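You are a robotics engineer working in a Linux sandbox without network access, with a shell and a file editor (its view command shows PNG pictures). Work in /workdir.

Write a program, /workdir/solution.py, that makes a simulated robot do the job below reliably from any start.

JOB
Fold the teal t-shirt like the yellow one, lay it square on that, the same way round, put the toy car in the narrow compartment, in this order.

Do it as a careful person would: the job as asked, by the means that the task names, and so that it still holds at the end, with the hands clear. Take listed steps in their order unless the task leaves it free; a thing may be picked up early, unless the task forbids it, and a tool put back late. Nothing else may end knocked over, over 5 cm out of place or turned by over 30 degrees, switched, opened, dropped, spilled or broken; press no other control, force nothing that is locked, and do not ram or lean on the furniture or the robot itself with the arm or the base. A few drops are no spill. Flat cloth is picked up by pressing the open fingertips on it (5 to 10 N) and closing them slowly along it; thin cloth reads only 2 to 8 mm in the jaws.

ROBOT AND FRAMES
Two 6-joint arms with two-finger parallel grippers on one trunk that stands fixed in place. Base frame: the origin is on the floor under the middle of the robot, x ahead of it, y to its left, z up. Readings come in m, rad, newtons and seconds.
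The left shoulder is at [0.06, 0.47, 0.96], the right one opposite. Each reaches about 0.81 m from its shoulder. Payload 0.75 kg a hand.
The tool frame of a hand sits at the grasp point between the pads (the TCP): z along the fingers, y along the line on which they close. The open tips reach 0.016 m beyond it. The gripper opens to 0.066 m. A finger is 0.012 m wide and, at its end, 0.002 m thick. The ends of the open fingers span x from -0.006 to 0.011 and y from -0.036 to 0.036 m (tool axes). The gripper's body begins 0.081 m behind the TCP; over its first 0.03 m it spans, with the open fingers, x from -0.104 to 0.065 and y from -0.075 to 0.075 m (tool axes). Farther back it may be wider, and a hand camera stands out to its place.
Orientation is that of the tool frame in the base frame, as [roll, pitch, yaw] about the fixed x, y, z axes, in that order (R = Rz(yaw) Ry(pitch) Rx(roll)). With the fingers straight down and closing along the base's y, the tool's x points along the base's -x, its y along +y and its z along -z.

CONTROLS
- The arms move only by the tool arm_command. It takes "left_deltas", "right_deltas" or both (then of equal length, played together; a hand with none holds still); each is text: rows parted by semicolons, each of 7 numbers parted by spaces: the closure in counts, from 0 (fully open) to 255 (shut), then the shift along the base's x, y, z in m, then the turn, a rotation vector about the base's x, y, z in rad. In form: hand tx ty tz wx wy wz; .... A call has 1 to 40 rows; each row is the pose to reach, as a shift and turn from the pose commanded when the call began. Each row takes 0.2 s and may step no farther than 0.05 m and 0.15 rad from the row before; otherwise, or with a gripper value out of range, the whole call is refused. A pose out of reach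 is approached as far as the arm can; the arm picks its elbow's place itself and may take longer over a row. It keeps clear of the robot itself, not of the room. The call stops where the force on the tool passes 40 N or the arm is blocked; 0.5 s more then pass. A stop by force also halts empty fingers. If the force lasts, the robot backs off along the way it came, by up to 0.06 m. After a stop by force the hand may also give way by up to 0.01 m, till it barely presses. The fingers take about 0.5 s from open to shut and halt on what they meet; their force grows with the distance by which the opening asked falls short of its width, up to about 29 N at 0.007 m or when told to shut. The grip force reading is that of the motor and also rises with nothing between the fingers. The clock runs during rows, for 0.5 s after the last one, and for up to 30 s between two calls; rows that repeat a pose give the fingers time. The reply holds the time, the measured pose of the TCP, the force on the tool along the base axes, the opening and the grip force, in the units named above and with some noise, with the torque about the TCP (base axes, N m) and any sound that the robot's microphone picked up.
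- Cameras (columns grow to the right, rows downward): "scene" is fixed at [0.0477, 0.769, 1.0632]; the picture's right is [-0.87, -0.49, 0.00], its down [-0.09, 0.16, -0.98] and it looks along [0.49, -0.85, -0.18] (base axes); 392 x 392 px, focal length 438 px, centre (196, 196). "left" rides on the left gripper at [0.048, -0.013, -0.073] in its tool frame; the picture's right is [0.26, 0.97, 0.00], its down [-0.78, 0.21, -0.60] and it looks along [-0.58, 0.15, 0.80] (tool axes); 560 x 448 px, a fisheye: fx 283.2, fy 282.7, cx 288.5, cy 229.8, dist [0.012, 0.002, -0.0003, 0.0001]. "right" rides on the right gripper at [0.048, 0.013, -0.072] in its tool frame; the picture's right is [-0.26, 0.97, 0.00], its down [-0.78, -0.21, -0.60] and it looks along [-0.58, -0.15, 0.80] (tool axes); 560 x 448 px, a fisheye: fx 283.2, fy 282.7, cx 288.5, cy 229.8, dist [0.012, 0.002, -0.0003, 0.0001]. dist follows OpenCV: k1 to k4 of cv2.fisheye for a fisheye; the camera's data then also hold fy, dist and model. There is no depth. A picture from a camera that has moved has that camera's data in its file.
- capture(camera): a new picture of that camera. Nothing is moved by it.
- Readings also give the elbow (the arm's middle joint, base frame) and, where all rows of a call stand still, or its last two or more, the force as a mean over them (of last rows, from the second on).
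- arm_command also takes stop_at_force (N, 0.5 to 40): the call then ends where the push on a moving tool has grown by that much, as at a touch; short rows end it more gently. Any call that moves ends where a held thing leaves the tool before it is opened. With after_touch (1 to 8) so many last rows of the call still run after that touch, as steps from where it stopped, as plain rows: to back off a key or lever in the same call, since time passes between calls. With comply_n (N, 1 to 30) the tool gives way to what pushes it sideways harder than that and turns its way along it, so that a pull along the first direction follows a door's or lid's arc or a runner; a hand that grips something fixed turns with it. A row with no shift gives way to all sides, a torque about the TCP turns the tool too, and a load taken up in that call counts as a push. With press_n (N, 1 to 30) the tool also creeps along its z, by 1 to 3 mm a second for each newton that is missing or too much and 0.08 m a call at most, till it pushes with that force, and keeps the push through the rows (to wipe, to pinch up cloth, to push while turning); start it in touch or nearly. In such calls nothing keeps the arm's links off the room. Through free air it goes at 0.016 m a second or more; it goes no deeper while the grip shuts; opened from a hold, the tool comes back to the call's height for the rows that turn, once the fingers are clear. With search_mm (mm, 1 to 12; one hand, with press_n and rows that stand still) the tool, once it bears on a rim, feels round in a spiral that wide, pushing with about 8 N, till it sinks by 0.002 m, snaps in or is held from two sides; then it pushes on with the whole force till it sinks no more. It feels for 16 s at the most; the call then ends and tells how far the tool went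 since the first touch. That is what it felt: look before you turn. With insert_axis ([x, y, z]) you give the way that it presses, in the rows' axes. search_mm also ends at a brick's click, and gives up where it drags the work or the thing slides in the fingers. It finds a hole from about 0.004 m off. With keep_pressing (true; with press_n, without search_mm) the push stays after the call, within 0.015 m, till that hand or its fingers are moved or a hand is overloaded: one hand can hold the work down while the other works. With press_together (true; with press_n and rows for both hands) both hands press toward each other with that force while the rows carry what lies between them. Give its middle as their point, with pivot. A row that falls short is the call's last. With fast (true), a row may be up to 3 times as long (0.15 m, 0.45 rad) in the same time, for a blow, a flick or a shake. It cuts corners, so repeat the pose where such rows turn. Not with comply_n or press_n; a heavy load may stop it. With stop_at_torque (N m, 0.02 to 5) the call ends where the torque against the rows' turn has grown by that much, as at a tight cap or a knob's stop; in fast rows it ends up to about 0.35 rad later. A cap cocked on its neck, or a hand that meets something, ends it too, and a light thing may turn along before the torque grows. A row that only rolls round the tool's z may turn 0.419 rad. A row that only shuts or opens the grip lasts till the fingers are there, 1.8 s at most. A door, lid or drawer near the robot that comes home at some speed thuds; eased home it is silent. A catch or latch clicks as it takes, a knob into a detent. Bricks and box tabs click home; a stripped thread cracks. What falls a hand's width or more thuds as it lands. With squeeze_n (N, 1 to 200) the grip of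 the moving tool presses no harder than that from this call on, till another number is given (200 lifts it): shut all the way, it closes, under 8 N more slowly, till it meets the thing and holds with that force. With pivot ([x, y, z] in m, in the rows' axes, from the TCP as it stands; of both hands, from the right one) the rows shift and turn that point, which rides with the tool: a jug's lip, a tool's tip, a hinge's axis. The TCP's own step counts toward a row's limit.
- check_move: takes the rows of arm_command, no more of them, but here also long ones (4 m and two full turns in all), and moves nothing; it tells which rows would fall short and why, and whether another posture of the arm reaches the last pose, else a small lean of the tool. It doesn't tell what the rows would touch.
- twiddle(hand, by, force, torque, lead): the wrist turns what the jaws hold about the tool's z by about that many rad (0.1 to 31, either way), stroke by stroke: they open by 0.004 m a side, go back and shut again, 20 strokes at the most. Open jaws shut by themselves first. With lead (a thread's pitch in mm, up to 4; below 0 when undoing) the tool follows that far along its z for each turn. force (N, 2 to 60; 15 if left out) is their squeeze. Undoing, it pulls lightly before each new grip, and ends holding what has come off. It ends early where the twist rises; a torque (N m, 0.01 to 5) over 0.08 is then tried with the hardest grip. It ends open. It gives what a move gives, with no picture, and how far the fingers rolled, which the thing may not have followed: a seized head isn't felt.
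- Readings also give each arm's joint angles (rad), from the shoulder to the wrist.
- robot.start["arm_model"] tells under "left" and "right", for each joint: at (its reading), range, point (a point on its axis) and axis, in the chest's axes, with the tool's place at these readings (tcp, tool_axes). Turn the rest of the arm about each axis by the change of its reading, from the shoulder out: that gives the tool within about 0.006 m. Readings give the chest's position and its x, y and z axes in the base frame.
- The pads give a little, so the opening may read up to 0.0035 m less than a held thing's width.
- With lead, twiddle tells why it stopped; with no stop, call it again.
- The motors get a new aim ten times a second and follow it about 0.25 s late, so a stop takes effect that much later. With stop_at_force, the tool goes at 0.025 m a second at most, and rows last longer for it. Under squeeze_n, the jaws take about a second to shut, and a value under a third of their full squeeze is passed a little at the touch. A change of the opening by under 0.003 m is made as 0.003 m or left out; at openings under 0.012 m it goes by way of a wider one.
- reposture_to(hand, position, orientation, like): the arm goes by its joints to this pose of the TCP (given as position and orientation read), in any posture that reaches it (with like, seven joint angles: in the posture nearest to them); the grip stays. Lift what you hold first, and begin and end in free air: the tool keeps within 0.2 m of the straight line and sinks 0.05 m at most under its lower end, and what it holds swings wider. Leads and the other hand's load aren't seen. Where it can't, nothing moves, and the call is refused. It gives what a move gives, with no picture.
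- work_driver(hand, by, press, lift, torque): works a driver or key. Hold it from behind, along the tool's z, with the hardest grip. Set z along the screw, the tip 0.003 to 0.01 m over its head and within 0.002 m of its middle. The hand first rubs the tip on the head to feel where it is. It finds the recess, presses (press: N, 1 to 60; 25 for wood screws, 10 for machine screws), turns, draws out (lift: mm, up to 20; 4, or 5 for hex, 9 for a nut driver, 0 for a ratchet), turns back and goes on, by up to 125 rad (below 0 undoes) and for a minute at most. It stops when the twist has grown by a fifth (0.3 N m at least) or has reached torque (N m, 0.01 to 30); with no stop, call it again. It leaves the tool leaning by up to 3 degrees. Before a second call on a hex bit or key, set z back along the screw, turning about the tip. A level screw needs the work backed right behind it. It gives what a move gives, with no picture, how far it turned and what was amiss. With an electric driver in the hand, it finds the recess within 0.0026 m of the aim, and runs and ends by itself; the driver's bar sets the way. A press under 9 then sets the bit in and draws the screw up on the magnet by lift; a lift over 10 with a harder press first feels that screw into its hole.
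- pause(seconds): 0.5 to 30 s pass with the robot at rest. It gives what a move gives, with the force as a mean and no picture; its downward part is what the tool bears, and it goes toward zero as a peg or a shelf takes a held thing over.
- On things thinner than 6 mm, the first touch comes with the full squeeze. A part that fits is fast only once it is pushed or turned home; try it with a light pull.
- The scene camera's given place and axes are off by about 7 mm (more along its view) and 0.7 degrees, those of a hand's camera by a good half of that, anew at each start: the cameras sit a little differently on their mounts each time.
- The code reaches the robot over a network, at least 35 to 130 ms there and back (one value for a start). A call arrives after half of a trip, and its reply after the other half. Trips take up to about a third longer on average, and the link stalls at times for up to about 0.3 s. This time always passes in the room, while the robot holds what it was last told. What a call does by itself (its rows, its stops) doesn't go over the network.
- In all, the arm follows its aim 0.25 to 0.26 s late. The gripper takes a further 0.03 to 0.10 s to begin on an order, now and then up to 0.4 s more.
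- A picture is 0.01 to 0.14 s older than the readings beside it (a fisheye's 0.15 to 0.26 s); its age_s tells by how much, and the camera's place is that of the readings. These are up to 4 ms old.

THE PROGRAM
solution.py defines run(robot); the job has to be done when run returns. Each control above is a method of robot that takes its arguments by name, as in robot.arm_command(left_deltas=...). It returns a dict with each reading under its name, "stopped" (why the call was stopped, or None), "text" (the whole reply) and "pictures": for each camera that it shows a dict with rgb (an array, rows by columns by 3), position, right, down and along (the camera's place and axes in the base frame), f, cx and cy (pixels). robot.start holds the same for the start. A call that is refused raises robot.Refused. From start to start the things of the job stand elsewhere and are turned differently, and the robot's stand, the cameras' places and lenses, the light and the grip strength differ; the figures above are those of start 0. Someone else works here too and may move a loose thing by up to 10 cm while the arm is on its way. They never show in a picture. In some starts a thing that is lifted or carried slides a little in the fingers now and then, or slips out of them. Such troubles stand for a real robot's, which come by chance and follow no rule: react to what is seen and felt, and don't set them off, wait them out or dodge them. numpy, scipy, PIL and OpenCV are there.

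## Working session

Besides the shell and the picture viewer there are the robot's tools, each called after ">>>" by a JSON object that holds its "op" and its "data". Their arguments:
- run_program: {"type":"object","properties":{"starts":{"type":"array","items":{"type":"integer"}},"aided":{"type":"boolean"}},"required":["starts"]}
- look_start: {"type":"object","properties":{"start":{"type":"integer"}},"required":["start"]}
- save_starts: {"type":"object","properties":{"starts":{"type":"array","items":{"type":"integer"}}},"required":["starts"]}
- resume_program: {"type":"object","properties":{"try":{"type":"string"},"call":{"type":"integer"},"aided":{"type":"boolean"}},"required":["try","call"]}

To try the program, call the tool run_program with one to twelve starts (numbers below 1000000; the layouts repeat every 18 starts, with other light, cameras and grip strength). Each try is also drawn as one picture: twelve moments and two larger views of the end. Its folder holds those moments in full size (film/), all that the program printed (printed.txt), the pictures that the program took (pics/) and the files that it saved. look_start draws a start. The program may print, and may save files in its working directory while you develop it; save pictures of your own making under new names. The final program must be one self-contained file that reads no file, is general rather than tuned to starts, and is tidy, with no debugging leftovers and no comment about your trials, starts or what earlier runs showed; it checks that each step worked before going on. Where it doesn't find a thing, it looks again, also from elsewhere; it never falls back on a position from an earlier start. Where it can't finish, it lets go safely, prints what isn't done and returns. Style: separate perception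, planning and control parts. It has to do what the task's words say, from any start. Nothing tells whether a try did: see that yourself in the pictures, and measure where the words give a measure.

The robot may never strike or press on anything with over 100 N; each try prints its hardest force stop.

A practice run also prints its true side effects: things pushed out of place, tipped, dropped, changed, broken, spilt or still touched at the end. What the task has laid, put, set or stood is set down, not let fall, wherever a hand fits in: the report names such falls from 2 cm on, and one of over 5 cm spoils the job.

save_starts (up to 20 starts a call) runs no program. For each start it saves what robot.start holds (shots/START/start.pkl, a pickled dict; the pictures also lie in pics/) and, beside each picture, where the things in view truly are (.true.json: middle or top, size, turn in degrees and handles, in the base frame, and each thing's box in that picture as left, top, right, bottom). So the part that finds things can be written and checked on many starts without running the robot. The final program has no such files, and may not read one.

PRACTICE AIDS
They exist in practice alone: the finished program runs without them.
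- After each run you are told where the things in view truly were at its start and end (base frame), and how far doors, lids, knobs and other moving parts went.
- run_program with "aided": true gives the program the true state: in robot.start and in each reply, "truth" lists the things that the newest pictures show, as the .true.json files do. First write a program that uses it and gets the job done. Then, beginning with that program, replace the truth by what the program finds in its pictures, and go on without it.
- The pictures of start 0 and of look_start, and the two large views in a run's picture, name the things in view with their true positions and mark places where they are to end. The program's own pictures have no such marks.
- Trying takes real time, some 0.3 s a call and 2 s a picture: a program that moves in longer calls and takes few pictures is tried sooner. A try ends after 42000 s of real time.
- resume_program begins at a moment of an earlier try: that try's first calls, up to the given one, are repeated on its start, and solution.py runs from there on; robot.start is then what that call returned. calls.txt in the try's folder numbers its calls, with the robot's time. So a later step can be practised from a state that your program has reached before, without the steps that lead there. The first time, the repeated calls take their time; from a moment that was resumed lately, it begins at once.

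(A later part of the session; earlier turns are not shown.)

```bash
cd /workdir; wc -l src/*.py; cat src/e_task.py
```

```text
  204 src/a_geometry.py
  195 src/b1_calibration.py
  231 src/b2_things.py
  181 src/b3_shirt.py
  435 src/c_planning.py
  263 src/d_control.py
  433 src/e_task.py
 1942 total
# =====================================================================================
# The job
# =====================================================================================

MOST_STEPS = 40
VIEWPOINTS = ((-25, 0.0, -0.05), (20, 0.0, 0.04), (-55, 0.05, -0.12), (0, 0.12, 0.08), (-10, -0.08, 0.0))
FOLDING, LAYING, STOWING = "fold the t-shirt", "lay it on the yellow one", "put the car in the compartment"


class Job:
    """The steps of the job. Each looks first, checks what the last one left, and names the next."""

    def __init__(self, robot):
        self.robot = robot
        self.hands = Hands(robot)
        self.arms = self.hands.arms
        self.undone = [FOLDING, LAYING, STOWING]
        self.bench = self.room = self.box = self.pile = self.compartment = self.car = self.heap = None
        self.home = None            # where the box stood when it was first moved
        self.shirt_place = None
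        self.collar = None          # the heading of the collar on the shirt that is being folded
        self.loose_end = None       # the heading in which a good corner to lift it by is to be sought
        self.way_back = {}          # for each hand, how to put back what it holds
        self.back_is_up = False
        self.surveys = self.liftings = self.failed_liftings = self.turnings = self.foldings = 0

    def work(self, step, most=MOST_STEPS):
        """Go from step to step; one that fails is taken again, a few times."""
        troubles = 0
        for _ in range(most):
            try:
                if self.hands.adrift:
                    self.hands.rest()
                step, troubles = step(), 0
            except (Failure, ValueError, self.robot.Refused) as trouble:
                print(f"Trouble in {step.__name__}: {trouble}")
                self.let_go()
                troubles += step != self.spread
            if troubles > 2 and step in (self.fold_side, self.fold_across):
                step, troubles = self.start_again("it cannot be taken as it lies"), 0
            if step is None or troubles > 5:
                return

    # ---------------------------------------------------------------- looking

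    def views_of(self, place, height):
        """Ever more pictures of a place, from several sides."""
        hand = "left" if place[1] > self.bench.right else "right"
        views, side = [], SIDES[hand]
        self.hands.make_room_for(hand)
        for yaw, ahead, across in VIEWPOINTS:
            pose = viewing(self.arms[hand], place + [ahead, across * side], height, rad(yaw) * side)
            self.hands.travel(FULL_OPENING, **{hand: pose})
            views += self.hands.look(hand)
            yield views

    def look_at_shirt(self, level=0.004, height=0.45, enough=None):
        """Find the shirt; looks on till all of it is seen, or as much as is `enough`."""
        shirt = None
        for views in self.views_of(self.shirt_place, height):
            shirt = find_shirt(views, level)
            if shirt and (enough(shirt) if enough else shirt.whole and len(views) > 1):
                break
        if shirt is None:
            self.heap = None
            self.shirt_place = self.box.centre if self.shirt_place[1] > 0 else hanging_place(self.bench)
            raise Failure("the teal shirt is not seen")
        self.heap = shirt.block(0.0)._replace(top=TABLE_Z + 2 * PACKET_HEIGHT)
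        self.shirt_place = self.heap.centre
        return shirt

    def look_at_box(self):
        """Find the box again, and with it what it holds; gives the pictures."""
        for views in self.views_of(self.box.centre, 0.42):
            box = find_box(views, self.pile) if len(views) > 1 else None
            if box and dist(box.size, self.box.size) < 0.015:
                self.box_is_at(box._replace(size=self.box.size))
                return views
        raise Failure("the box is not seen")

    def box_is_at(self, box):
        self.pile, self.compartment = self.pile.carried(self.box, box), self.compartment.carried(self.box, box)
        self.box = box

    def floor_at(self, place):
        """The height of what a thing at this place would rest on."""
        if self.box.distance(place) > 0:
            return 0.0
        if self.compartment.distance(place) < 0.003:
            return COMPARTMENT_FLOOR
        return PILE_HEIGHT + PACKET_HEIGHT * (LAYING not in self.undone)

    def car_in(self, views):
        """The car in these pictures, on the table or in the box."""
        for floor in (0.0, COMPARTMENT_FLOOR, self.floor_at(self.pile.centre)):
            car = find_car(views, floor)
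            if car and self.floor_at(car.centre) == floor:
                return car
        return None

    def look_at_car(self):
        """Find the car where it was last, else anywhere on the table."""
        places = [np.array([self.bench.near + ahead, y]) for ahead in (0.15, 0.42) for y in (-0.4, -0.1, 0.2)]
        for place in [self.car.centre] + places:
            for views in itertools.islice(self.views_of(place, 0.33), 2):
                car = self.car_in(views[-1:])
                if car:
                    self.car = car
                    return
        raise Failure("the car is not seen")

    # ---------------------------------------------------------------- getting ready

    def survey(self):
        hands, views = self.hands, []
        shift = np.array([(0.0, 0.0, 0.0), (0.03, -0.05, 0.02), (-0.02, 0.04, 0.01)])[self.surveys % 3]
        self.surveys += 1
        for poses in survey_poses(shift):
            hands.travel(**poses)
            views += hands.look(*HANDS)
        table = calibrate(views, list(self.arms.values()))
        self.bench = bench_on(table)
        hands.aim = {h: hands.pose(h) for h in HANDS}
        self.pile, self.car = find_pile(views), find_car(views)
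        self.box = self.pile and find_box(views, self.pile)
        shirt = find_shirt(views, 0.004)
        if not (self.box and self.car and shirt):
            raise Failure("not all things of the job are seen")
        self.shirt_place = shirt.block(0.0).centre
        self.compartment = find_compartment(views, self.box, self.pile)
        self.room = Room(views, table, [self.box, self.car, shirt.block(0.0)])
        return self.spread

    def make_way(self, needed):
        """Take the car off the blocks that are needed."""
        for _ in range(5):
            self.look_at_car()
            parking = parking_place(self.arms, self.bench, self.room, needed, self.car)
            if min(block.distance(self.car.outline()).min() for block in needed) > 0.016:
                return
            if dist(self.car.centre, parking.centre) < 0.012:
                return
            self.carry_car(parking)
        raise Failure("the car stays in the way")

    # ---------------------------------------------------------------- folding

    def spread(self):
        """Lift the shirt by a sleeve, take its lowest corner, and lay it out with one side folded over."""
        hands, left = self.hands, self.arms["left"]
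        self.undone = [FOLDING, LAYING, STOWING]
        shirt = self.look_at_shirt()
        if self.box.distance(shirt.outline).min() < 0 or self.shirt_place[1] < self.bench.right:
            return self.fetch
        aside = box_off_the_bench(self.bench, self.home or self.box)
        if self.box.offset(aside) > 0.03 or folding_space(self.bench).distance(self.car.outline()).min() < 0:
            self.make_way([folding_space(self.bench), *passing(self.box, aside)])
            self.move_box(aside, 0.015)
            shirt = self.look_at_shirt()
        corner = corner_to_lift(left, shirt, self.bench, self.loose_end, self.failed_liftings)
        if corner is None:
            return self.fetch
        self.liftings, self.failed_liftings = self.liftings + 1, self.failed_liftings + 1
        hands.travel(FULL_OPENING, right=round_the_hanging_end(self.arms["right"], hanging_place(self.bench))[0])
        hands.pinch("left", lambda extra: corner_pinch(left, corner, 0.012 + extra), 0.03)
        self.loose_end = self.heap = None
        hands.move(0.04, left=hoisting(left, hands.aim["left"], self.bench))
        span = self.take_hanging_end()
        hands.move(**diagonal_lay(self.arms, self.bench, span, EASY_LAY_X if self.liftings == 1 else FARTHEST_LAY_X))
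        hands.release(["left"], 0.03)
        self.failed_liftings, self.turnings, self.loose_end = 0, 0, rad(-100)
        self.shirt_place = np.array([self.bench.near + 0.15, self.bench.right + 0.2])
        shirt = self.look_at_shirt(enough=lambda shirt: shirt.star is not None or len(shirt.views) > 1)
        lie = fit_pattern(shirt, OPEN_TOP)
        if lie.fit < 0.7 or dist(lie.table(HEM_CORNER), hands.pose("right").tip[:2]) > 0.09:
            raise Failure("the shirt has not come to lie open")
        return self.turn_over(shirt, lie)

    def take_hanging_end(self):
        """Take the hanging shirt's lowest end with the right hand; gives the length between the hands."""
        hands, arm, place, misses = self.hands, self.arms["right"], hanging_place(self.bench), 0
        for _ in range(5):
            arc = round_the_hanging_end(arm, place)
            views = hands.look("right", wait=1.0)
            hands.move(0.04, 0.13, right=arc[1:])
            holder = hands.pose("left").tip
            ends = hanging_ends(views + hands.look("right"), holder)
            if not ends or dist(ends[0], holder) < 0.7 * HANGING_LENGTH:
                raise Failure("the shirt does not fall open")
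            end = end_to_take(ends) + (0.008 * misses - 0.003) * UP
            if arm.radius(end) > LEVEL_REACH:
                place = within_level_reach(arm, place, end)
                hands.move(0.04, 0.13, right=round_the_hanging_end(arm, place)[1::-1])
                hands.move(0.01, left=holding_up(self.arms["left"], place))
                continue
            swing = free_approach(arm, place, end, ends, misses)
            way_there, way_back = (arc[1::-1], arc[:1]) if swing > 0 else ([], arc[::-1])
            approach = taking_the_end(arm, end, arm.bearing(place) + swing, 0.008 + 0.006 * misses)
            hands.move(0.03, opening=0.055, right=way_there + approach)
            hands.set_opening(["right"], SHUT, 2)
            if hands.holding["right"]:
                return dist(holder, end)
            hands.move(0.04, 0.13, FULL_OPENING, right=approach[:1] + way_back)
            misses += 1
        raise Failure("the shirt's hanging end was not caught")

    def turn_over(self, shirt, lie):
        """Take the shoulder above the hem corner that the right hand holds, and lay the shirt on its other face."""
        hands = self.hands
        hands.pinch("left", lambda extra: shoulder_pinch(self.arms["left"], shirt, lie, 0.012 + extra), 0.026)
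        held = hands.held()
        if not 0.27 < dist(held["left"].tip, held["right"].tip) < 0.36:
            raise Failure("the hands do not hold the ends of one side")
        self.back_is_up, self.heap = shirt.star is not None, None
        ways, turning = curtain_lay(self.arms, self.bench, held, not (self.back_is_up or self.turnings))
        self.turnings += 1
        hands.move(0.033, **ways)
        hands.move(0.02, right=turning)
        hands.release(HANDS)
        self.collar, self.shirt_place = np.pi / 2, np.array([self.bench.near + 0.15, self.bench.right + 0.18])
        return self.fold_side

    def fetch(self):
        """Bring a shirt that lies in the box or off the bench back onto the bench."""
        hand = min(HANDS, key=lambda h: self.arms[h].radius(self.shirt_place))
        shirt = self.look_at_shirt(self.floor_at(self.shirt_place) + 0.01)
        pose = fetching_pinch(self.arms[hand], shirt, self.loose_end, self.box, self.floor_at)
        self.hands.make_room_for(hand)
        self.hands.pinch(hand, lambda extra: raised(pose, -extra), 0.04)
        self.hands.move(**{hand: raised(pose, 0.07)})
        self.put_down(hand)
        return self.spread

    def start_again(self, fault):
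        print("The shirt is folded anew:", fault)
        self.foldings += 1
        return self.spread

    def leeway(self):
        """By how much the checks on the folds are eased, so that the job does not go round for ever."""
        return 0.002 * max(self.foldings - 1, 0)

    def fold(self, ways):
        """Make a fold with both hands; should one lose its hold, the other lays the cloth back."""
        self.way_back = {h: raised(pose, 0.015) for h, pose in self.hands.held().items()}
        self.hands.move(0.025, 0.13, **ways)
        self.way_back = {}

    def fold_side(self):
        """Once the shirt lies smooth with its back up, fold the side that is still open over it."""
        shirt = self.look_at_shirt()
        lie = fit_pattern(shirt, OPEN_SIDE)
        corner = shirt.corner_near(lie.table(HEM_CORNER))
        if lie.fit < 0.6 or abs(lie.angle) > rad(25) or corner is None or self.turnings > 5:
            return self.spread
        folded = np.median(folded_edge(shirt, lie))
        if lie.fit < 0.85 or abs(folded - 0.08) > 0.025 or shirt.star is not None or not self.back_is_up:
            self.take_hem(corner)
            return self.turn_over(shirt, lie)
        self.collar = lie.angle + np.pi / 2
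        self.hands.pinch("left", lambda extra: sleeve_pinch(self.arms["left"], shirt, lie, 0.013 + extra), 0.023)
        self.take_hem(corner)
        crease = np.clip(STRIP_WIDTH - folded, 0.074, 0.086)
        self.fold(side_fold(self.arms, lie, self.hands.held(), crease))
        self.hands.release(HANDS)
        return self.fold_across

    def take_hem(self, corner):
        self.hands.pinch("right", lambda extra: hem_pinch(self.arms["right"], corner, 0.02 + extra), 0.03, TWO_LAYERS)

    def fold_across(self):
        """Turn the strip's collar toward the robot, then fold the collar half over the hem half."""
        shirt = self.look_at_shirt(0.008, 0.48)
        strip = shirt.block(self.collar)
        if np.abs(strip.size - (STRIP_LENGTH, STRIP_WIDTH)).max() > 0.035 + self.leeway():
            return self.start_again("its sides are not folded in")
        if abs(wrap(strip.yaw - np.pi)) > rad(25):
            self.hands.drag("left", strip_swing(self.arms["left"], self.bench, strip))
            self.collar, self.loose_end, self.shirt_place = np.pi, rad(10), np.array([self.bench.near + 0.17, 0.13])
            return self.fold_across
        strip = strip.facing(0.0)
        self.hands.scoop(side_scoops(strip, shirt.sides(strip, FLIP_HOLD - strip.size[0] / 2), SQUARELY), 0.045)
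        self.fold(collar_flip(self.arms, self.bench, strip, self.hands.held()))
        self.hands.withdraw(0.04)
        self.loose_end, self.shirt_place = rad(45), self.shirt_place - [0.06, 0.0]
        return self.lay_on_pile

    # ---------------------------------------------------------------- laying

    def lay_on_pile(self):
        """Bring the box within reach of both hands, and carry the folded shirt onto the yellow one."""
        shirt = self.look_at_shirt(0.018, 0.38)
        packet = shirt.block(0.0)
        if self.box.distance(packet.centre) < 0.05:
            return self.check_pile
        fault = packet_fault(shirt, packet, self.leeway() + 0.004)
        if fault:
            return self.start_again(fault)
        self.undone = [LAYING, STOWING]
        views = self.look_at_box()
        self.pile = find_pile(views) or self.pile
        self.compartment = find_compartment(views, self.box, self.pile)
        scoops = side_scoops(packet, shirt.sides(packet, packet.size[0] / 2 - CARRY_HOLD), ASLANT)
        place = box_for_laying(self.arms, self.bench, self.room, self.box, self.pile, scoops)
        if place is not self.box:
            self.make_way(scooping_space(self.arms, packet, scoops) + passing(self.box, place, self.home or self.box))
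            self.slide_box(place)
            return self.lay_on_pile
        self.hands.scoop(scoops, 0.064, max(dist(scoops["left"][0], scoops["right"][0]) - CARRY_SPAN, 0.044) / 2)
        self.shirt_place = self.pile.centre
        self.hands.move(0.02, 0.08, **carrying(self.arms, packet, self.hands.held(), self.pile))
        self.hands.withdraw(0.03)
        return self.check_pile

    def check_pile(self):
        shirt = self.look_at_shirt(PILE_HEIGHT + PACKET_HEIGHT, 0.42)
        fault = packet_fault(shirt, shirt.block(self.pile.yaw), self.leeway())
        if fault:
            return self.start_again(fault)
        self.look_at_box()
        local = self.pile.local(shirt.outline)
        if np.abs(np.abs([local.min(0), local.max(0)]) - PACKET_SIZE / 2).max() > 0.023 + self.leeway():
            return self.start_again("it does not lie square on the yellow one")
        self.undone = [STOWING]
        return self.stow_car

    # ---------------------------------------------------------------- the car and the box

    def stow_car(self):
        """Put the box back where it stood, and the car into its narrow compartment."""
        if self.home:
            self.return_box()
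        else:
            self.look_at_box()
        self.look_at_car()
        if self.compartment.distance(self.car.centre) > 0:
            self.carry_car(self.car._replace(centre=self.compartment.centre, yaw=self.compartment.yaw + np.pi / 2))
            return self.stow_car
        self.undone = []
        return None

    def carry_car(self, goal):
        """Carry the car to its goal or, if no hand reaches both, to where the other hand can take it on."""
        hands, obstacles = self.hands, [self.box, self.heap]
        able = [h for h in HANDS if self.arms[h].radius([self.car.centre, goal.centre]).max() < CAR_REACH]
        hand = min(able or HANDS, key=lambda h: self.arms[h].radius(self.car.centre))
        arm = self.arms[hand]
        goal = goal if able else handover_place(self.arms, self.bench, self.room, obstacles, self.car)
        goal = goal._replace(top=TABLE_Z + self.floor_at(goal.centre) + CAR_HEIGHT)
        hands.make_room_for(hand)
        hands.travel(FULL_OPENING, **{hand: raised(car_grip(arm, self.car), 0.11)})
        car = self.car_in(hands.look(hand))
        if car is None or dist(car.centre, self.car.centre) > 0.02:
            raise Failure("the car is no longer where it was")
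        grip = car_grip(arm, car)
        higher = hands.grip_body(hand, grip, CAR_BODY[1])
        way = [raised(pose, higher) for pose in (grip, *car_way(arm, obstacles, car, goal))]
        self.way_back = {hand: way[-2::-1]}
        hands.move(0.022, **{hand: way[1:]})
        hands.move(0.012, **{hand: hands.corrected(hand, raised(car_grip(arm, goal), higher - 0.002))})
        hands.release([hand], hands.width[hand] + 0.006)
        self.car, self.way_back = goal, {}

    def return_box(self):
        self.move_box(self.home, 0.018)
        self.home = None

    def move_box(self, place, leeway):
        """Slide the box till it is seen to stand at this place."""
        for attempt in range(4):
            self.look_at_box()
            if self.box.offset(place) < leeway + 0.005 * attempt:
                return
            self.slide_box(place)
        raise Failure("the box does not come to its place")

    def slide_box(self, place):
        """Take the box by its end wall and slide it."""
        hands, arm = self.hands, self.arms["right"]
        hands.make_room_for("right")
        hands.travel(0.03, right=wall_grip(arm, self.box, 0.17))
        hands.move(0.018, right=wall_grip(arm, self.box, 0.047))
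        hands.set_opening(["right"], SHUT, 3)
        self.way_back = {"right": []}
        if not hands.holding["right"]:
            raise Failure("the box's wall was not caught")
        self.home = self.home or self.box
        hands.move(0.02, 0.06, right=wall_grip(arm, place, 0.047, wall_twist(self.box, place)))
        hands.release(["right"], 0.03)
        self.way_back = {}
        self.box_is_at(place)

    # ---------------------------------------------------------------- ending

    def let_go(self):
        """Set down what the hands hold, and send them to rest."""
        hands = self.hands
        holding = [h for h in HANDS if hands.holding[h]][:1]
        hands.holding = {h: False for h in HANDS}
        for action in (lambda: hands.release([h for h in HANDS if h not in holding], 0.04),
                       *2 * [lambda: [self.put_down(h) for h in holding if hands.opening[h] == SHUT], hands.rest]):
            try:
                action()
            except (Failure, self.robot.Refused) as trouble:
                print("Trouble in letting go:", trouble)
        self.way_back = {}

    def put_down(self, hand):
        """Put what this hand holds back where it was taken, else on the bench."""
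        hands, pose = self.hands, self.hands.aim[hand]
        on_the_table = self.heap and self.heap.centre[0] > self.bench.near + 0.05
        if hand in self.way_back:
            hands.move(**{hand: self.way_back[hand]})
        elif on_the_table and pose.tip[2] < TABLE_Z + 0.06:
            hands.move(**{hand: Pose(np.maximum(pose.tip, [self.bench.near + 0.03, -1.0, 0.0]), pose.R)})
        else:
            self.shirt_place = hanging_place(self.bench)
            self.loose_end = self.arms[hand].bearing(self.shirt_place) + np.pi
            hands.make_room_for(hand)
            hands.move(0.035, **{hand: setting_down(self.arms[hand], pose, self.bench)})
        hands.release([hand], max(hands.width[hand] + 0.006, 0.04), 0.14)

    def tidy_up(self):
        if self.home:
            self.return_box()
        self.hands.rest()


def run(robot):
    job = Job(robot)
    job.work(job.survey)
    job.work(job.tidy_up, 3)
    print("Not done: " + ", ".join(job.undone) if job.undone else "The job is done.")
```

```bash
cd /workdir; cat src/c_planning.py
```

```text
# =====================================================================================
# Planning: poses
# =====================================================================================

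HAND_HULL = np.array([(0.065, 0.0, -0.09), (0.0, 0.06, -0.06), (0.0, -0.06, -0.06), (-0.115, 0.0, -0.125),
                      *itertools.product((-0.022, 0.022), (-0.075, 0.075), (-0.097, -0.115))])
CAMERA_PLACE, CLEAR_SIGHT = np.array([0.048, 0.0, -0.089]), np.array([-0.22, 0.0, 1.0])     # in the tool's axes
GOOD_MARGIN = 0.15
NEAREST_X = 0.265       # the hands keep this far from the trunk
SIDES = {"left": 1, "right": -1}
PARKED = {"left": Pose(np.array([0.33, 0.42, 1.05]), tool_axes(0.0)),
          "right": Pose(np.array([0.3, -0.25, 1.0]), tool_axes(rad(30)))}
REST = {h: Pose(np.array([0.36, 0.3 * side, 1.08]), FINGERS_DOWN) for h, side in SIDES.items()}


def raised(pose, height):
    return Pose(pose.tip + UP * height, pose.R)


def backed(pose, distance):
    return Pose(pose.tip - pose.R[:, 2] * distance, pose.R)


def opened(pose, opening):
    """Where the hand must be for its lower finger to stay in place as it opens by so much."""
    return Pose(pose.tip + pose.R[:, 1] * np.sign(pose.R[2, 1]) * opening / 2, pose.R)


def yaw_of(pose):
    return heading(-perp(pose.R[:2, 1]))


def nearer_way_round(yaw, direction):
    """The yaw or its opposite, whichever is nearer to the direction."""
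    return direction + wrap(2 * (yaw - direction)) / 2


def reaching(arm, tip, yaw, toward=None, least=0.0):
    """The pose at `tip` that leans least, toward the arm's bearing unless told otherwise."""
    tip = np.asarray(tip, float)
    toward = arm.bearing(tip) if toward is None else toward
    most = 50 + 400 * np.clip(tip[2] - TABLE_Z - 0.04, 0, 0.15)
    poses = [Pose(tip, tool_axes(yaw, lean, toward)) for lean in np.arange(least, rad(most), rad(2))]
    return max(poses, key=lambda pose: min(arm.margin(pose), GOOD_MARGIN))


def sidelong(arm, tip, yaw, toward, lean=rad(40)):
    """A pose that leans this way, or as nearly so as the arm's reach allows."""
    sense = np.sign(wrap(arm.bearing(tip) - toward))
    poses = [Pose(tip, tool_axes(yaw, lean + min(swing / 2, rad(9)), toward + sense * swing))
             for swing in rad(np.arange(0, 50, 2))]
    return max(poses, key=lambda pose: min(arm.margin(pose), 0.1))


def pinching(arm, place, yaw, height=0.0):
    """The pose for a pinch: it leans only so that both fingertips stay level."""
    toward = nearer_way_round(yaw, arm.bearing(place))
    R = reaching(arm, above(place, height - 0.012), yaw, toward).R
    return Pose(above(place, height) + 0.006 * np.clip(R[2, 0] / 0.15, -1, 1) * R[:, 0], R)


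def scooping(arm, edge, inward, yaw, depth, height, opening):
    """A pose leaning over an edge, its lower fingertip at that depth within the edge and that height."""
    R = sidelong(arm, above(edge + along(inward) * 0.05, 0.015), yaw, nearer_way_round(yaw + np.pi / 2, inward)).R
    return opened(Pose(above(edge + along(inward) * depth, height), R), opening)


def viewing(arm, target, height, yaw):
    """A pose whose camera sees the target from that height, clear of the fingers."""
    poses = []
    for lean in rad(sorted(range(-20, 50, 2), key=abs)):
        R = tool_axes(yaw, lean, arm.bearing(target))
        sight = R @ CLEAR_SIGHT
        poses.append(Pose(above(target, 0.0) + sight * height / sight[2] - R @ CAMERA_PLACE, R))
    return max(poses, key=lambda pose: min(arm.margin(pose), GOOD_MARGIN, arm.radius(pose.tip) - 0.1,
                                           GOOD_MARGIN + pose.tip[0] - NEAREST_X))


def survey_poses(shift):
    """Poses of both hands whose pictures, taken together, show the table from many sides."""
    plan = [((0.36, 0.30, 1.12), 0, 0, 0), ((0.44, 0.42, 1.05), 60, 0, 0), ((0.42, 0.38, 1.0), 20, 25, -90),
            ((0.40, 0.25, 1.0), -20, 25, 90), ((0.34, 0.2, 0.92), -10, 0, 0), ((0.42, 0.26, 1.10), -80, 0, 0),
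            ((0.56, 0.25, 1.08), -150, 22, -25), ((0.52, 0.22, 1.05), -30, 15, -25)]
    return [{h: Pose((np.array(tip) + shift) * [1, side, 1], tool_axes(rad(yaw * side), rad(lean), rad(toward * side)))
             for h, side in SIDES.items()} for tip, yaw, lean, toward in plan]


# =====================================================================================
# Planning: unfolding and folding
# =====================================================================================

Bench = namedtuple("Bench", "near right left")      # the part of the table where the shirt is folded
STRIP_WIDTH, STRIP_LENGTH = 0.161, 0.385
HANGING_END_Z, HANGING_LENGTH, LEVEL_REACH = 0.93, 0.41, 0.725
EASY_LAY_X, FARTHEST_LAY_X = 0.352, 0.395       # where the shirt may lie for the left hand to reach its shoulder
FIRST_CREASE, STRETCH = (0.097, 0.348), 0.008


def bench_on(table):
    return Bench(table.near, min(-0.05, table.left - 0.39), table.left)


def ways_through(arms, legs, yaws):
    """Poses for both hands; a leg gives each hand's x, y, height and, unless it is the usual one, yaw."""
    return {h: [reaching(arms[h], above(leg[i][:2], leg[i][2]), (*leg[i], yaws[i])[3]) for leg in legs]
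            for i, h in enumerate(HANDS)}


def corner_to_lift(arm, shirt, bench, direction, attempt):
    """The corner to lift the shirt by: a sleeve's, else a sharp one that lies in this direction or near the arm."""
    def usable(corner):
        return (arm.margin(raised(corner_pinch(arm, corner, 0.012), -0.015)) > 0.03
                and corner.place[0] > bench.near + 0.005 and bench.right - 0.03 < corner.place[1] < bench.left)

    def rank(corner):
        remoteness = arm.radius(corner.place) if direction is None else -corner.place @ along(direction)
        return remoteness + (corner.sharpness < rad(60))

    choice = list(filter(usable, open_sleeves(shirt) + sorted(shirt.corners(), key=rank)))
    return choice[attempt % len(choice)] if choice else None


def corner_pinch(arm, corner, depth):
    """A pinch whose hand faces the cloth, so that this hangs with its upper face to the right once it is lifted."""
    place = corner.place + depth * corner.inward
    turn = wrap(heading(corner.inward) - arm.bearing(place))
    return pinching(arm, place, arm.bearing(place) + np.clip(turn, -rad(135), rad(135)))


def hanging_place(bench):
    return np.array([max(bench.near + 0.14, 0.42), bench.right + 0.17])


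def holding_up(arm, place):
    return reaching(arm, np.append(place, HANGING_END_Z + HANGING_LENGTH), arm.bearing(place), least=rad(60))


def hoisting(arm, start, bench):
    place = hanging_place(bench)
    halfway = reaching(arm, np.append((start.tip[:2] + place) / 2, 1.1), arm.bearing(place), least=rad(30))
    return [raised(start, 0.04), halfway, holding_up(arm, place)]


def round_the_hanging_end(arm, place):
    """Three poses on an arc round the hanging shirt's end, looking at it."""
    ways = arm.bearing(place) + rad([45, 0, -40])
    return [Pose(np.append(place + [0, -0.03] - along(way) * 0.18, HANGING_END_Z + 0.04), tool_axes(way, rad(lean)))
            for way, lean in zip(ways, (65, 42, 65))]


def end_to_take(ends):
    """The lowest end; far ones seem lower than they are."""
    return min(ends, key=lambda end: end[2] + 0.2 * end[1])


def within_level_reach(arm, place, end):
    """Where the shirt, now hanging at this place, must hang for the level hand to reach its end."""
    return np.array([place[0], max(place[1] + LEVEL_REACH - 0.035 - arm.radius(end), 0.0)])


def free_approach(arm, place, end, ends, attempt):
    """By how much the hand's way to the end is swung off the arm's bearing, so as to pass the other ends."""
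    def room(swing):
        passed = end[:2] - 0.07 * along(arm.bearing(place) + swing)
        return min(0.06, *(dist(other[:2], passed) for other in ends))

    return max(rad([35, -35] if attempt % 3 == 2 else [-35, 35]), key=room)


def taking_the_end(arm, end, direction, depth):
    """A nearly level approach to the hanging end."""
    poses = [Pose(end, tool_axes(direction, rad(lean))) for lean in (78, 70, 62, 54)]
    return max(([backed(pose, distance) for distance in (0.06, 0.02, -depth)] for pose in poses),
               key=lambda way: min(0.05, *map(arm.margin, way)))


def diagonal_lay(arms, bench, span, farthest):
    """Stretch the shirt between the hands, then lay it down while drawing it toward the robot."""
    x = min(bench.near + 0.05, farthest)
    y = min(bench.right + 0.05, bench.left - max(span, 0.41))
    start = hanging_place(bench)[0] + 0.03
    legs = [((start, y + 0.03 + 0.73 * span, 0.26 + 0.58 * span), (start, y + 0.03, 0.26))]
    legs += [((x + ahead, y + span - 0.02, height), (x + ahead, y, height))
             for ahead, height in ((0.23, 0.335), (0.275, 0.305), (0.195, 0.215), (0.035, 0.06), (0.0, 0.02))]
    return ways_through(arms, legs, rad([-45, 60]))


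def setting_down(arm, start, bench):
    """A way that lays cloth, which hangs from one hand, down on the bench."""
    out = along(arm.bearing(hanging_place(bench)))
    place = arm.shoulder[:2] + min(arm.radius(hanging_place(bench)), 0.7) * out
    legs = [((2 * start.tip[:2] + place) / 3, 0.38), (place, 0.42), (place + 0.07 * out, 0.27),
            (place - 0.07 * out, 0.03)]
    return [reaching(arm, above(*leg), arm.bearing(place)) for leg in legs]


def shoulder_pinch(arm, shirt, lie, depth):
    """A pinch where the first fold is to run; it closes along the shoulder seam, and so takes both layers."""
    outward = perp(unit(lie.table(SHOULDER) - lie.table(COLLAR[0])))
    return pinching(arm, shirt.nearest(lie.table(FIRST_CREASE)) - depth * outward, heading(outward))


def curtain_lay(arms, bench, held, steeply):
    """Lift the shirt by a shoulder and a hem corner and lay it out flat, the held side folded over.

    Lifted steeply, that side sheds what lies across it. Gives both hands' ways, and the right hand's further way
    that turns the hem corner over."""
    left, right = held["left"].tip, held["right"].tip
    x, y, span = max(bench.near + 0.04, 0.29), bench.right + 0.012, dist(left[:2], right[:2]) + STRETCH
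    far, yaws = min(x + 0.44, 0.795), rad([60, 65])
    yaw = yaw_of(held["left"])
    legs = [((left[0] - 0.01, left[1], 0.05, yaw), (right[0] + 0.005, right[1] + 0.003, 0.04)),
            ((x + 0.2, y + span - 0.02, 0.26, (yaw + yaws[0]) / 2), (x + 0.08, y, 0.24))]
    for x_left, up_left, x_right, up_right in (
            (far - 0.16, 0.385, far - 0.24, 0.37), (far, 0.368, far - 0.10, 0.345), (x + 0.37, 0.31, x + 0.315, 0.28),
            (x + 0.28, 0.245, x + 0.255, 0.21), (x + 0.15, 0.14, x + 0.13, 0.125),
            (x + 0.02, 0.035, x - 0.005, 0.045), (x, 0.018, x - 0.03, 0.025)):
        apart = np.sqrt(span ** 2 - (x_left - x_right) ** 2 - (up_left - up_right) ** 2)
        legs.append(((x_left, y + apart, up_left), (x_right, y, up_right)))
    turning = [reaching(arms["right"], above((x + ahead, y), height), yaws[1])
               for ahead, height in ((-0.025, 0.042), (0.0, 0.046), (0.02, 0.034), (0.032, 0.017))]
    ways = ways_through(arms, legs, yaws)
    if steeply:
        for hand, tip in zip(HANDS, (above((x + 0.16, y + 0.14), 0.2 + span), above((x + 0.13, y + 0.02), 0.235))):
            ways[hand].insert(2, reaching(arms[hand], tip, arms[hand].bearing(tip), least=rad(45)))
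    return ways, turning


def hem_pinch(arm, corner, depth):
    return pinching(arm, corner.place + depth * corner.inward, heading(corner.inward) - np.pi / 2)


def sleeve_pinch(arm, shirt, lie, depth):
    """A pinch on the sleeve's upper edge near its tip, with the wrist wound up for turning it over."""
    outward = unit(lie.table(SLEEVE_TIP) - lie.table(SHOULDER))
    place = shirt.nearest(lie.table(SLEEVE_TIP) - 0.03 * outward) - depth * perp(outward)
    return pinching(arm, place, min(heading(outward) + np.pi, arm.bearing(place) + rad(160)))


def side_fold(arms, lie, held, crease):
    """Fold the open side over at the crease; the left hand rolls so that the sleeve turns over with it."""
    left, right = (lie.pattern(held[h].tip) for h in HANDS)
    sleeve, hem = left[0] - crease, max(right[0] - crease, 0.043)
    yaws = [yaw_of(held[h]) % (2 * np.pi) for h in HANDS]
    ways = {h: [] for h in HANDS}
    for out, up, up_hem, rolled in ((0.97, 0.2, 0.015, 0.0), (0.6, 0.65, 0.035, 0.25), (0.05, 0.98, 0.048, 0.5),
                                    (-0.4, 0.88, 0.045, 0.75), (-0.75, 0.55, 0.033, 0.95), (-0.97, 0.2, 0.018, 1.0)):
        yaw = yaws[0] + rolled * (lie.angle + rad(30) - yaws[0])
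        tip = above(lie.table((crease + out * sleeve, left[1])), up * sleeve)
        ways["left"].append(sidelong(arms["left"], tip, yaw, lie.angle - np.pi / 2, rad(35)) if rolled
                            else Pose(tip, held["left"].R))
        tip = above(lie.table((right[0] - hem + out * hem, right[1])), up_hem)
        ways["right"].append(reaching(arms["right"], tip, yaws[1]))
    return ways


def strip_swing(arm, bench, strip):
    """Draw the strip round by its hem end, on an arc, till the collar points to the robot."""
    radius, start, end = 0.205, strip.yaw - np.pi, rad(-10)
    first = strip.at((0.085 - strip.size[0] / 2 + radius, 0))
    last = np.array([min(bench.near + 0.311, 0.655), 0.12]) - radius * along(end)
    poses = []
    for share in np.linspace(0, 1, 9):
        angle, pivot = start + share * (end - start), first + min(share / 0.375, 1) * (last - first)
        poses.append(pinching(arm, pivot + radius * along(angle), angle, 0.005))
    return poses


PACKET_Y, FLIP_SPREAD = 0.125, 0.006
FLIP_HOLD, CARRY_HOLD = 0.068, 0.078    # how far from the collar the hands hold for the last fold, and for carrying
CARRY_SPAN = 0.11                       # fingertips this close together get the narrower lower half, too
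SQUARELY = {"left": 0.0, "right": 0.0}
ASLANT = {"left": rad(10), "right": rad(-30)}       # yaws that keep the hands' bodies away from the box


def side_scoops(block, edges, slants):
    """For each hand its edge, the heading that leads in from there, and its yaw."""
    return {h: (edge, block.yaw - side * np.pi / 2, block.yaw + slants[h])
            for (h, side), edge in zip(SIDES.items(), edges)}


def collar_flip(arms, bench, strip, held):
    """Draw the strip back, then roll its collar half over the hem half, low, so that the sides stay folded."""
    left, right = (held[h].tip[:2] for h in HANDS)
    start = strip._replace(centre=(left + right) / 2)
    back = strip._replace(centre=np.array([max(bench.near - 0.1, NEAREST_X), PACKET_Y]), yaw=0.0)
    half, end = dist(left, right) / 2 + FLIP_SPREAD, 2 * (PACKET_SIZE[0] - FLIP_HOLD)
    legs = [(start, 0.0, 0.02, 0), (back, 0.015, 0.025, 0), (back, 0.0, 0.06, 45), (back, 0.01, 0.075, 85),
            (back, 0.05, 0.085, 120), (back, end - 0.01, 0.085, 135), (back, end, 0.055, 146),
            (back, end - 0.003, 0.03, 150)]
    return abreast(arms, half, legs, SQUARELY)


def abreast(arms, half, legs, slants):
    """Ways for hands that hold both sides; a leg gives a block, how far ahead in it, the height and the roll."""
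    return {h: [sidelong(arms[h], above(block.at((ahead, side * half)), height),
                         block.yaw + slants[h] + side * rad(roll), block.yaw + slants[h] - side * np.pi / 2)
                for block, ahead, height, roll in legs] for h, side in SIDES.items()}


def carrying(arms, packet, held, pile):
    """Carry the packet onto the pile; its hanging fold is drawn over the divider, which pulls it straight."""
    left, right = (held[h].tip[:2] for h in HANDS)
    hold, top = packet.local((left + right) / 2), pile.top - TABLE_Z
    start, end = packet._replace(centre=packet.at(hold)), pile._replace(centre=pile.at(hold), yaw=pile.yaw + rad(3))
    legs = [(start, 0.0, 0.04, 0), (start, -0.025, 0.11, -10), (start, -0.03, 0.19, -15), (end, -0.09, 0.19, -15),
            (end, -0.08, top + 0.1, -15), (end, -0.04, top + 0.068, -15), (end, -0.003, top + 0.046, -12),
            (end, 0.018, top + 0.034, -5), (end, 0.015, top + 0.024, 0)]
    return abreast(arms, dist(left, right) / 2 + 0.003, legs, ASLANT)


def fetching_pinch(arm, shirt, direction, box, floor_at):
    """A pinch on a stray shirt: within its outline, toward a direction, within reach and clear of the box's walls."""
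    plan = Plan(TABLE_Z, shirt.outline.min(0) - 0.01, shirt.outline.max(0) + 0.01)
    depth = ndimage.distance_transform_edt(plan.filled(shirt.outline)) * plan.cell
    places = plan.points[..., :2]
    worth = (np.minimum(np.minimum(depth, 0.02), np.abs(box.distance(places)) - 0.015)
             + 0.1 * places @ along(direction or np.pi) - 0.3 * np.maximum(arm.radius(places), 0.58))
    place = places[np.unravel_index(np.argmax(np.where(depth > 0, worth, -1)), worth.shape)]
    return pinching(arm, place, arm.bearing(place), floor_at(place))


# =====================================================================================
# Planning: the box and the car
# =====================================================================================

def wall_grip(arm, box, height, twist=0.0):
    """A pose astride the box's end wall."""
    return reaching(arm, above(box.at((-box.size[0] / 2, 0)), height), box.yaw + twist + np.pi / 2)


def wall_twist(box, place):
    """The wall gives in the grip, so a box that is turned on the spot needs the hand to turn farther."""
    on_the_spot = dist(box.centre, place.centre) < 0.04
    return np.clip(2 * wrap(place.yaw - box.yaw), -rad(5), rad(5)) * on_the_spot


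def scooping_hull(arm, scoop):
    """The points of a scooping hand that come lower than the box's rim."""
    poses = [scooping(arm, *scoop, depth, 0.0, FULL_OPENING) for depth in (-0.016, 0.02)]
    points = np.concatenate([pose.tip + HAND_HULL @ pose.R.T for pose in poses])
    return points[points[:, 2] < TABLE_Z + BOX_HEIGHT + 0.005]


def box_for_laying(arms, bench, room, box, pile, scoops):
    """Where the box must stand for both hands to reach the pile, with room to take up the packet."""
    hand = scooping_hull(arms["right"], scoops["right"])

    def worth(place):
        left_side, end_wall = pile.carried(box, place).at((0.045, 0.07)), place.at((-box.size[0] / 2, 0))
        return min(0.735 - arms["left"].radius(left_side), place.distance(hand).min() - 0.005,
                   room.at(place.outline()).min() + 0.005, end_wall[0] - NEAREST_X + 0.025,
                   place.centre[0] - bench.near - 0.045)

    best = max((box._replace(centre=np.array([x, y]), yaw=yaw) for yaw in rad([5, 10, 15, 20])
                for x in np.arange(0.39, 0.47, 0.005) for y in np.arange(-0.26, -0.18, 0.005)), key=worth)
    return box if worth(box) > min(worth(best) - 0.01, 0.0) else best


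def box_off_the_bench(bench, box):
    """Where the box leaves the bench free: where it stands, if it does so there."""
    outline = box.outline()
    if outline[outline[:, 0] < bench.near + 0.36, 1].max(initial=-1.0) < bench.right - 0.07:
        return box
    return box._replace(centre=np.array([max(box.centre[0], bench.near + 0.3), bench.right - 0.08 - box.size[1] / 2]),
                        yaw=0.0)


def passing(*stops):
    """The blocks that the box fills on its way from stop to stop."""
    return [a._replace(centre=a.centre + share * (b.centre - a.centre), yaw=a.yaw + share * wrap(b.yaw - a.yaw))
            for a, b in zip(stops, stops[1:]) for share in np.linspace(0, 1, 6)]


def folding_space(bench):
    return Block(np.array([bench.near + 0.25, (bench.left + bench.right - 0.04) / 2]), 0.0,
                 np.array([0.6, bench.left - bench.right + 0.04]), TABLE_Z)


def scooping_space(arms, packet, scoops):
    """The packet, and the space that the hands need beside it."""
    return [packet] + [block_around(np.r_[scooping_hull(arms[h], scoops[h])[:, :2], [scoops[h][0]]], TABLE_Z)
                       for h in HANDS]


def free_place(bench, room, needed, car, cost):
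    """The car at a roomy place off the blocks that are needed; `cost` ranks equally roomy places."""
    def clearance(places):
        return np.min([block.distance(places) for block in needed]
                      + [room.at(places) - 0.012, places[:, 0] - bench.near, bench.left - places[:, 1] - 0.02], 0)

    places = room.plan.points[..., :2].reshape(-1, 2)
    place = places[np.argmax(np.minimum(clearance(places), 0.06) - cost(places))]
    return max((car._replace(centre=place, yaw=yaw) for yaw in rad([90, 120, 60, 30, 150, 0])),
               key=lambda parked: min(clearance(parked.outline()).min(), 0.03))


def parking_place(arms, bench, room, needed, car):
    """Where the car can wait: near it and, if may be, within the right hand's reach."""
    def cost(places):
        left, right = (np.abs(arms[h].radius(places) - 0.39) < 0.17 for h in HANDS)
        return 0.02 * np.linalg.norm(places - car.centre, axis=1) + np.where(right, 0, np.where(left, 0.015, 1))

    return free_place(bench, room, needed, car, cost)


def handover_place(arms, bench, room, needed, car):
    """Where one hand can leave the car for the other; only the left one may have to lean there."""
    left, right = (arms[h].radius for h in HANDS)
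    car = free_place(bench, room, needed, car, lambda places: 0.4 * np.maximum(left(places) - 0.05, right(places)))
    return car._replace(yaw=arms["left"].bearing(car.centre))


CAR_GRIP = 0.019        # the fingertips' height over the car's underside
CAR_CLEARANCE, CAR_REACH = 0.015, 0.66


def car_grip(arm, car):
    """A pose astride the middle of the car's body."""
    return reaching(arm, np.append(car.centre, car.top - CAR_HEIGHT + CAR_GRIP),
                    nearer_way_round(car.yaw, arm.bearing(car.centre) + rad(20)))


def car_way(arm, obstacles, car, goal):
    """Carry the car low, and lift it only over what stands in its way."""
    start, end = car_grip(arm, car), car_grip(arm, goal)
    poses = [between(start, end, share) for share in np.linspace(0, 1, 31)]
    low = min(start.tip[2], end.tip[2])
    heights = np.array([max([low] + [block.top + CAR_GRIP for block in obstacles if block.distance(pose.tip) < 0.055])
                        for pose in poses])
    over = np.nonzero(heights > low)[0]
    first, last = (max(over[0] - 1, 0), min(over[-1] + 1, 30)) if len(over) else (0, 30)
    legs = [(0, heights[0]), (first, heights[0]), (first, heights.max()), (last, heights.max()), (last, heights[-1]),
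            (30, heights[-1])]
    return [Pose(np.append(poses[i].tip[:2], z + CAR_CLEARANCE), poses[i].R) for i, z in dict.fromkeys(legs)]
```

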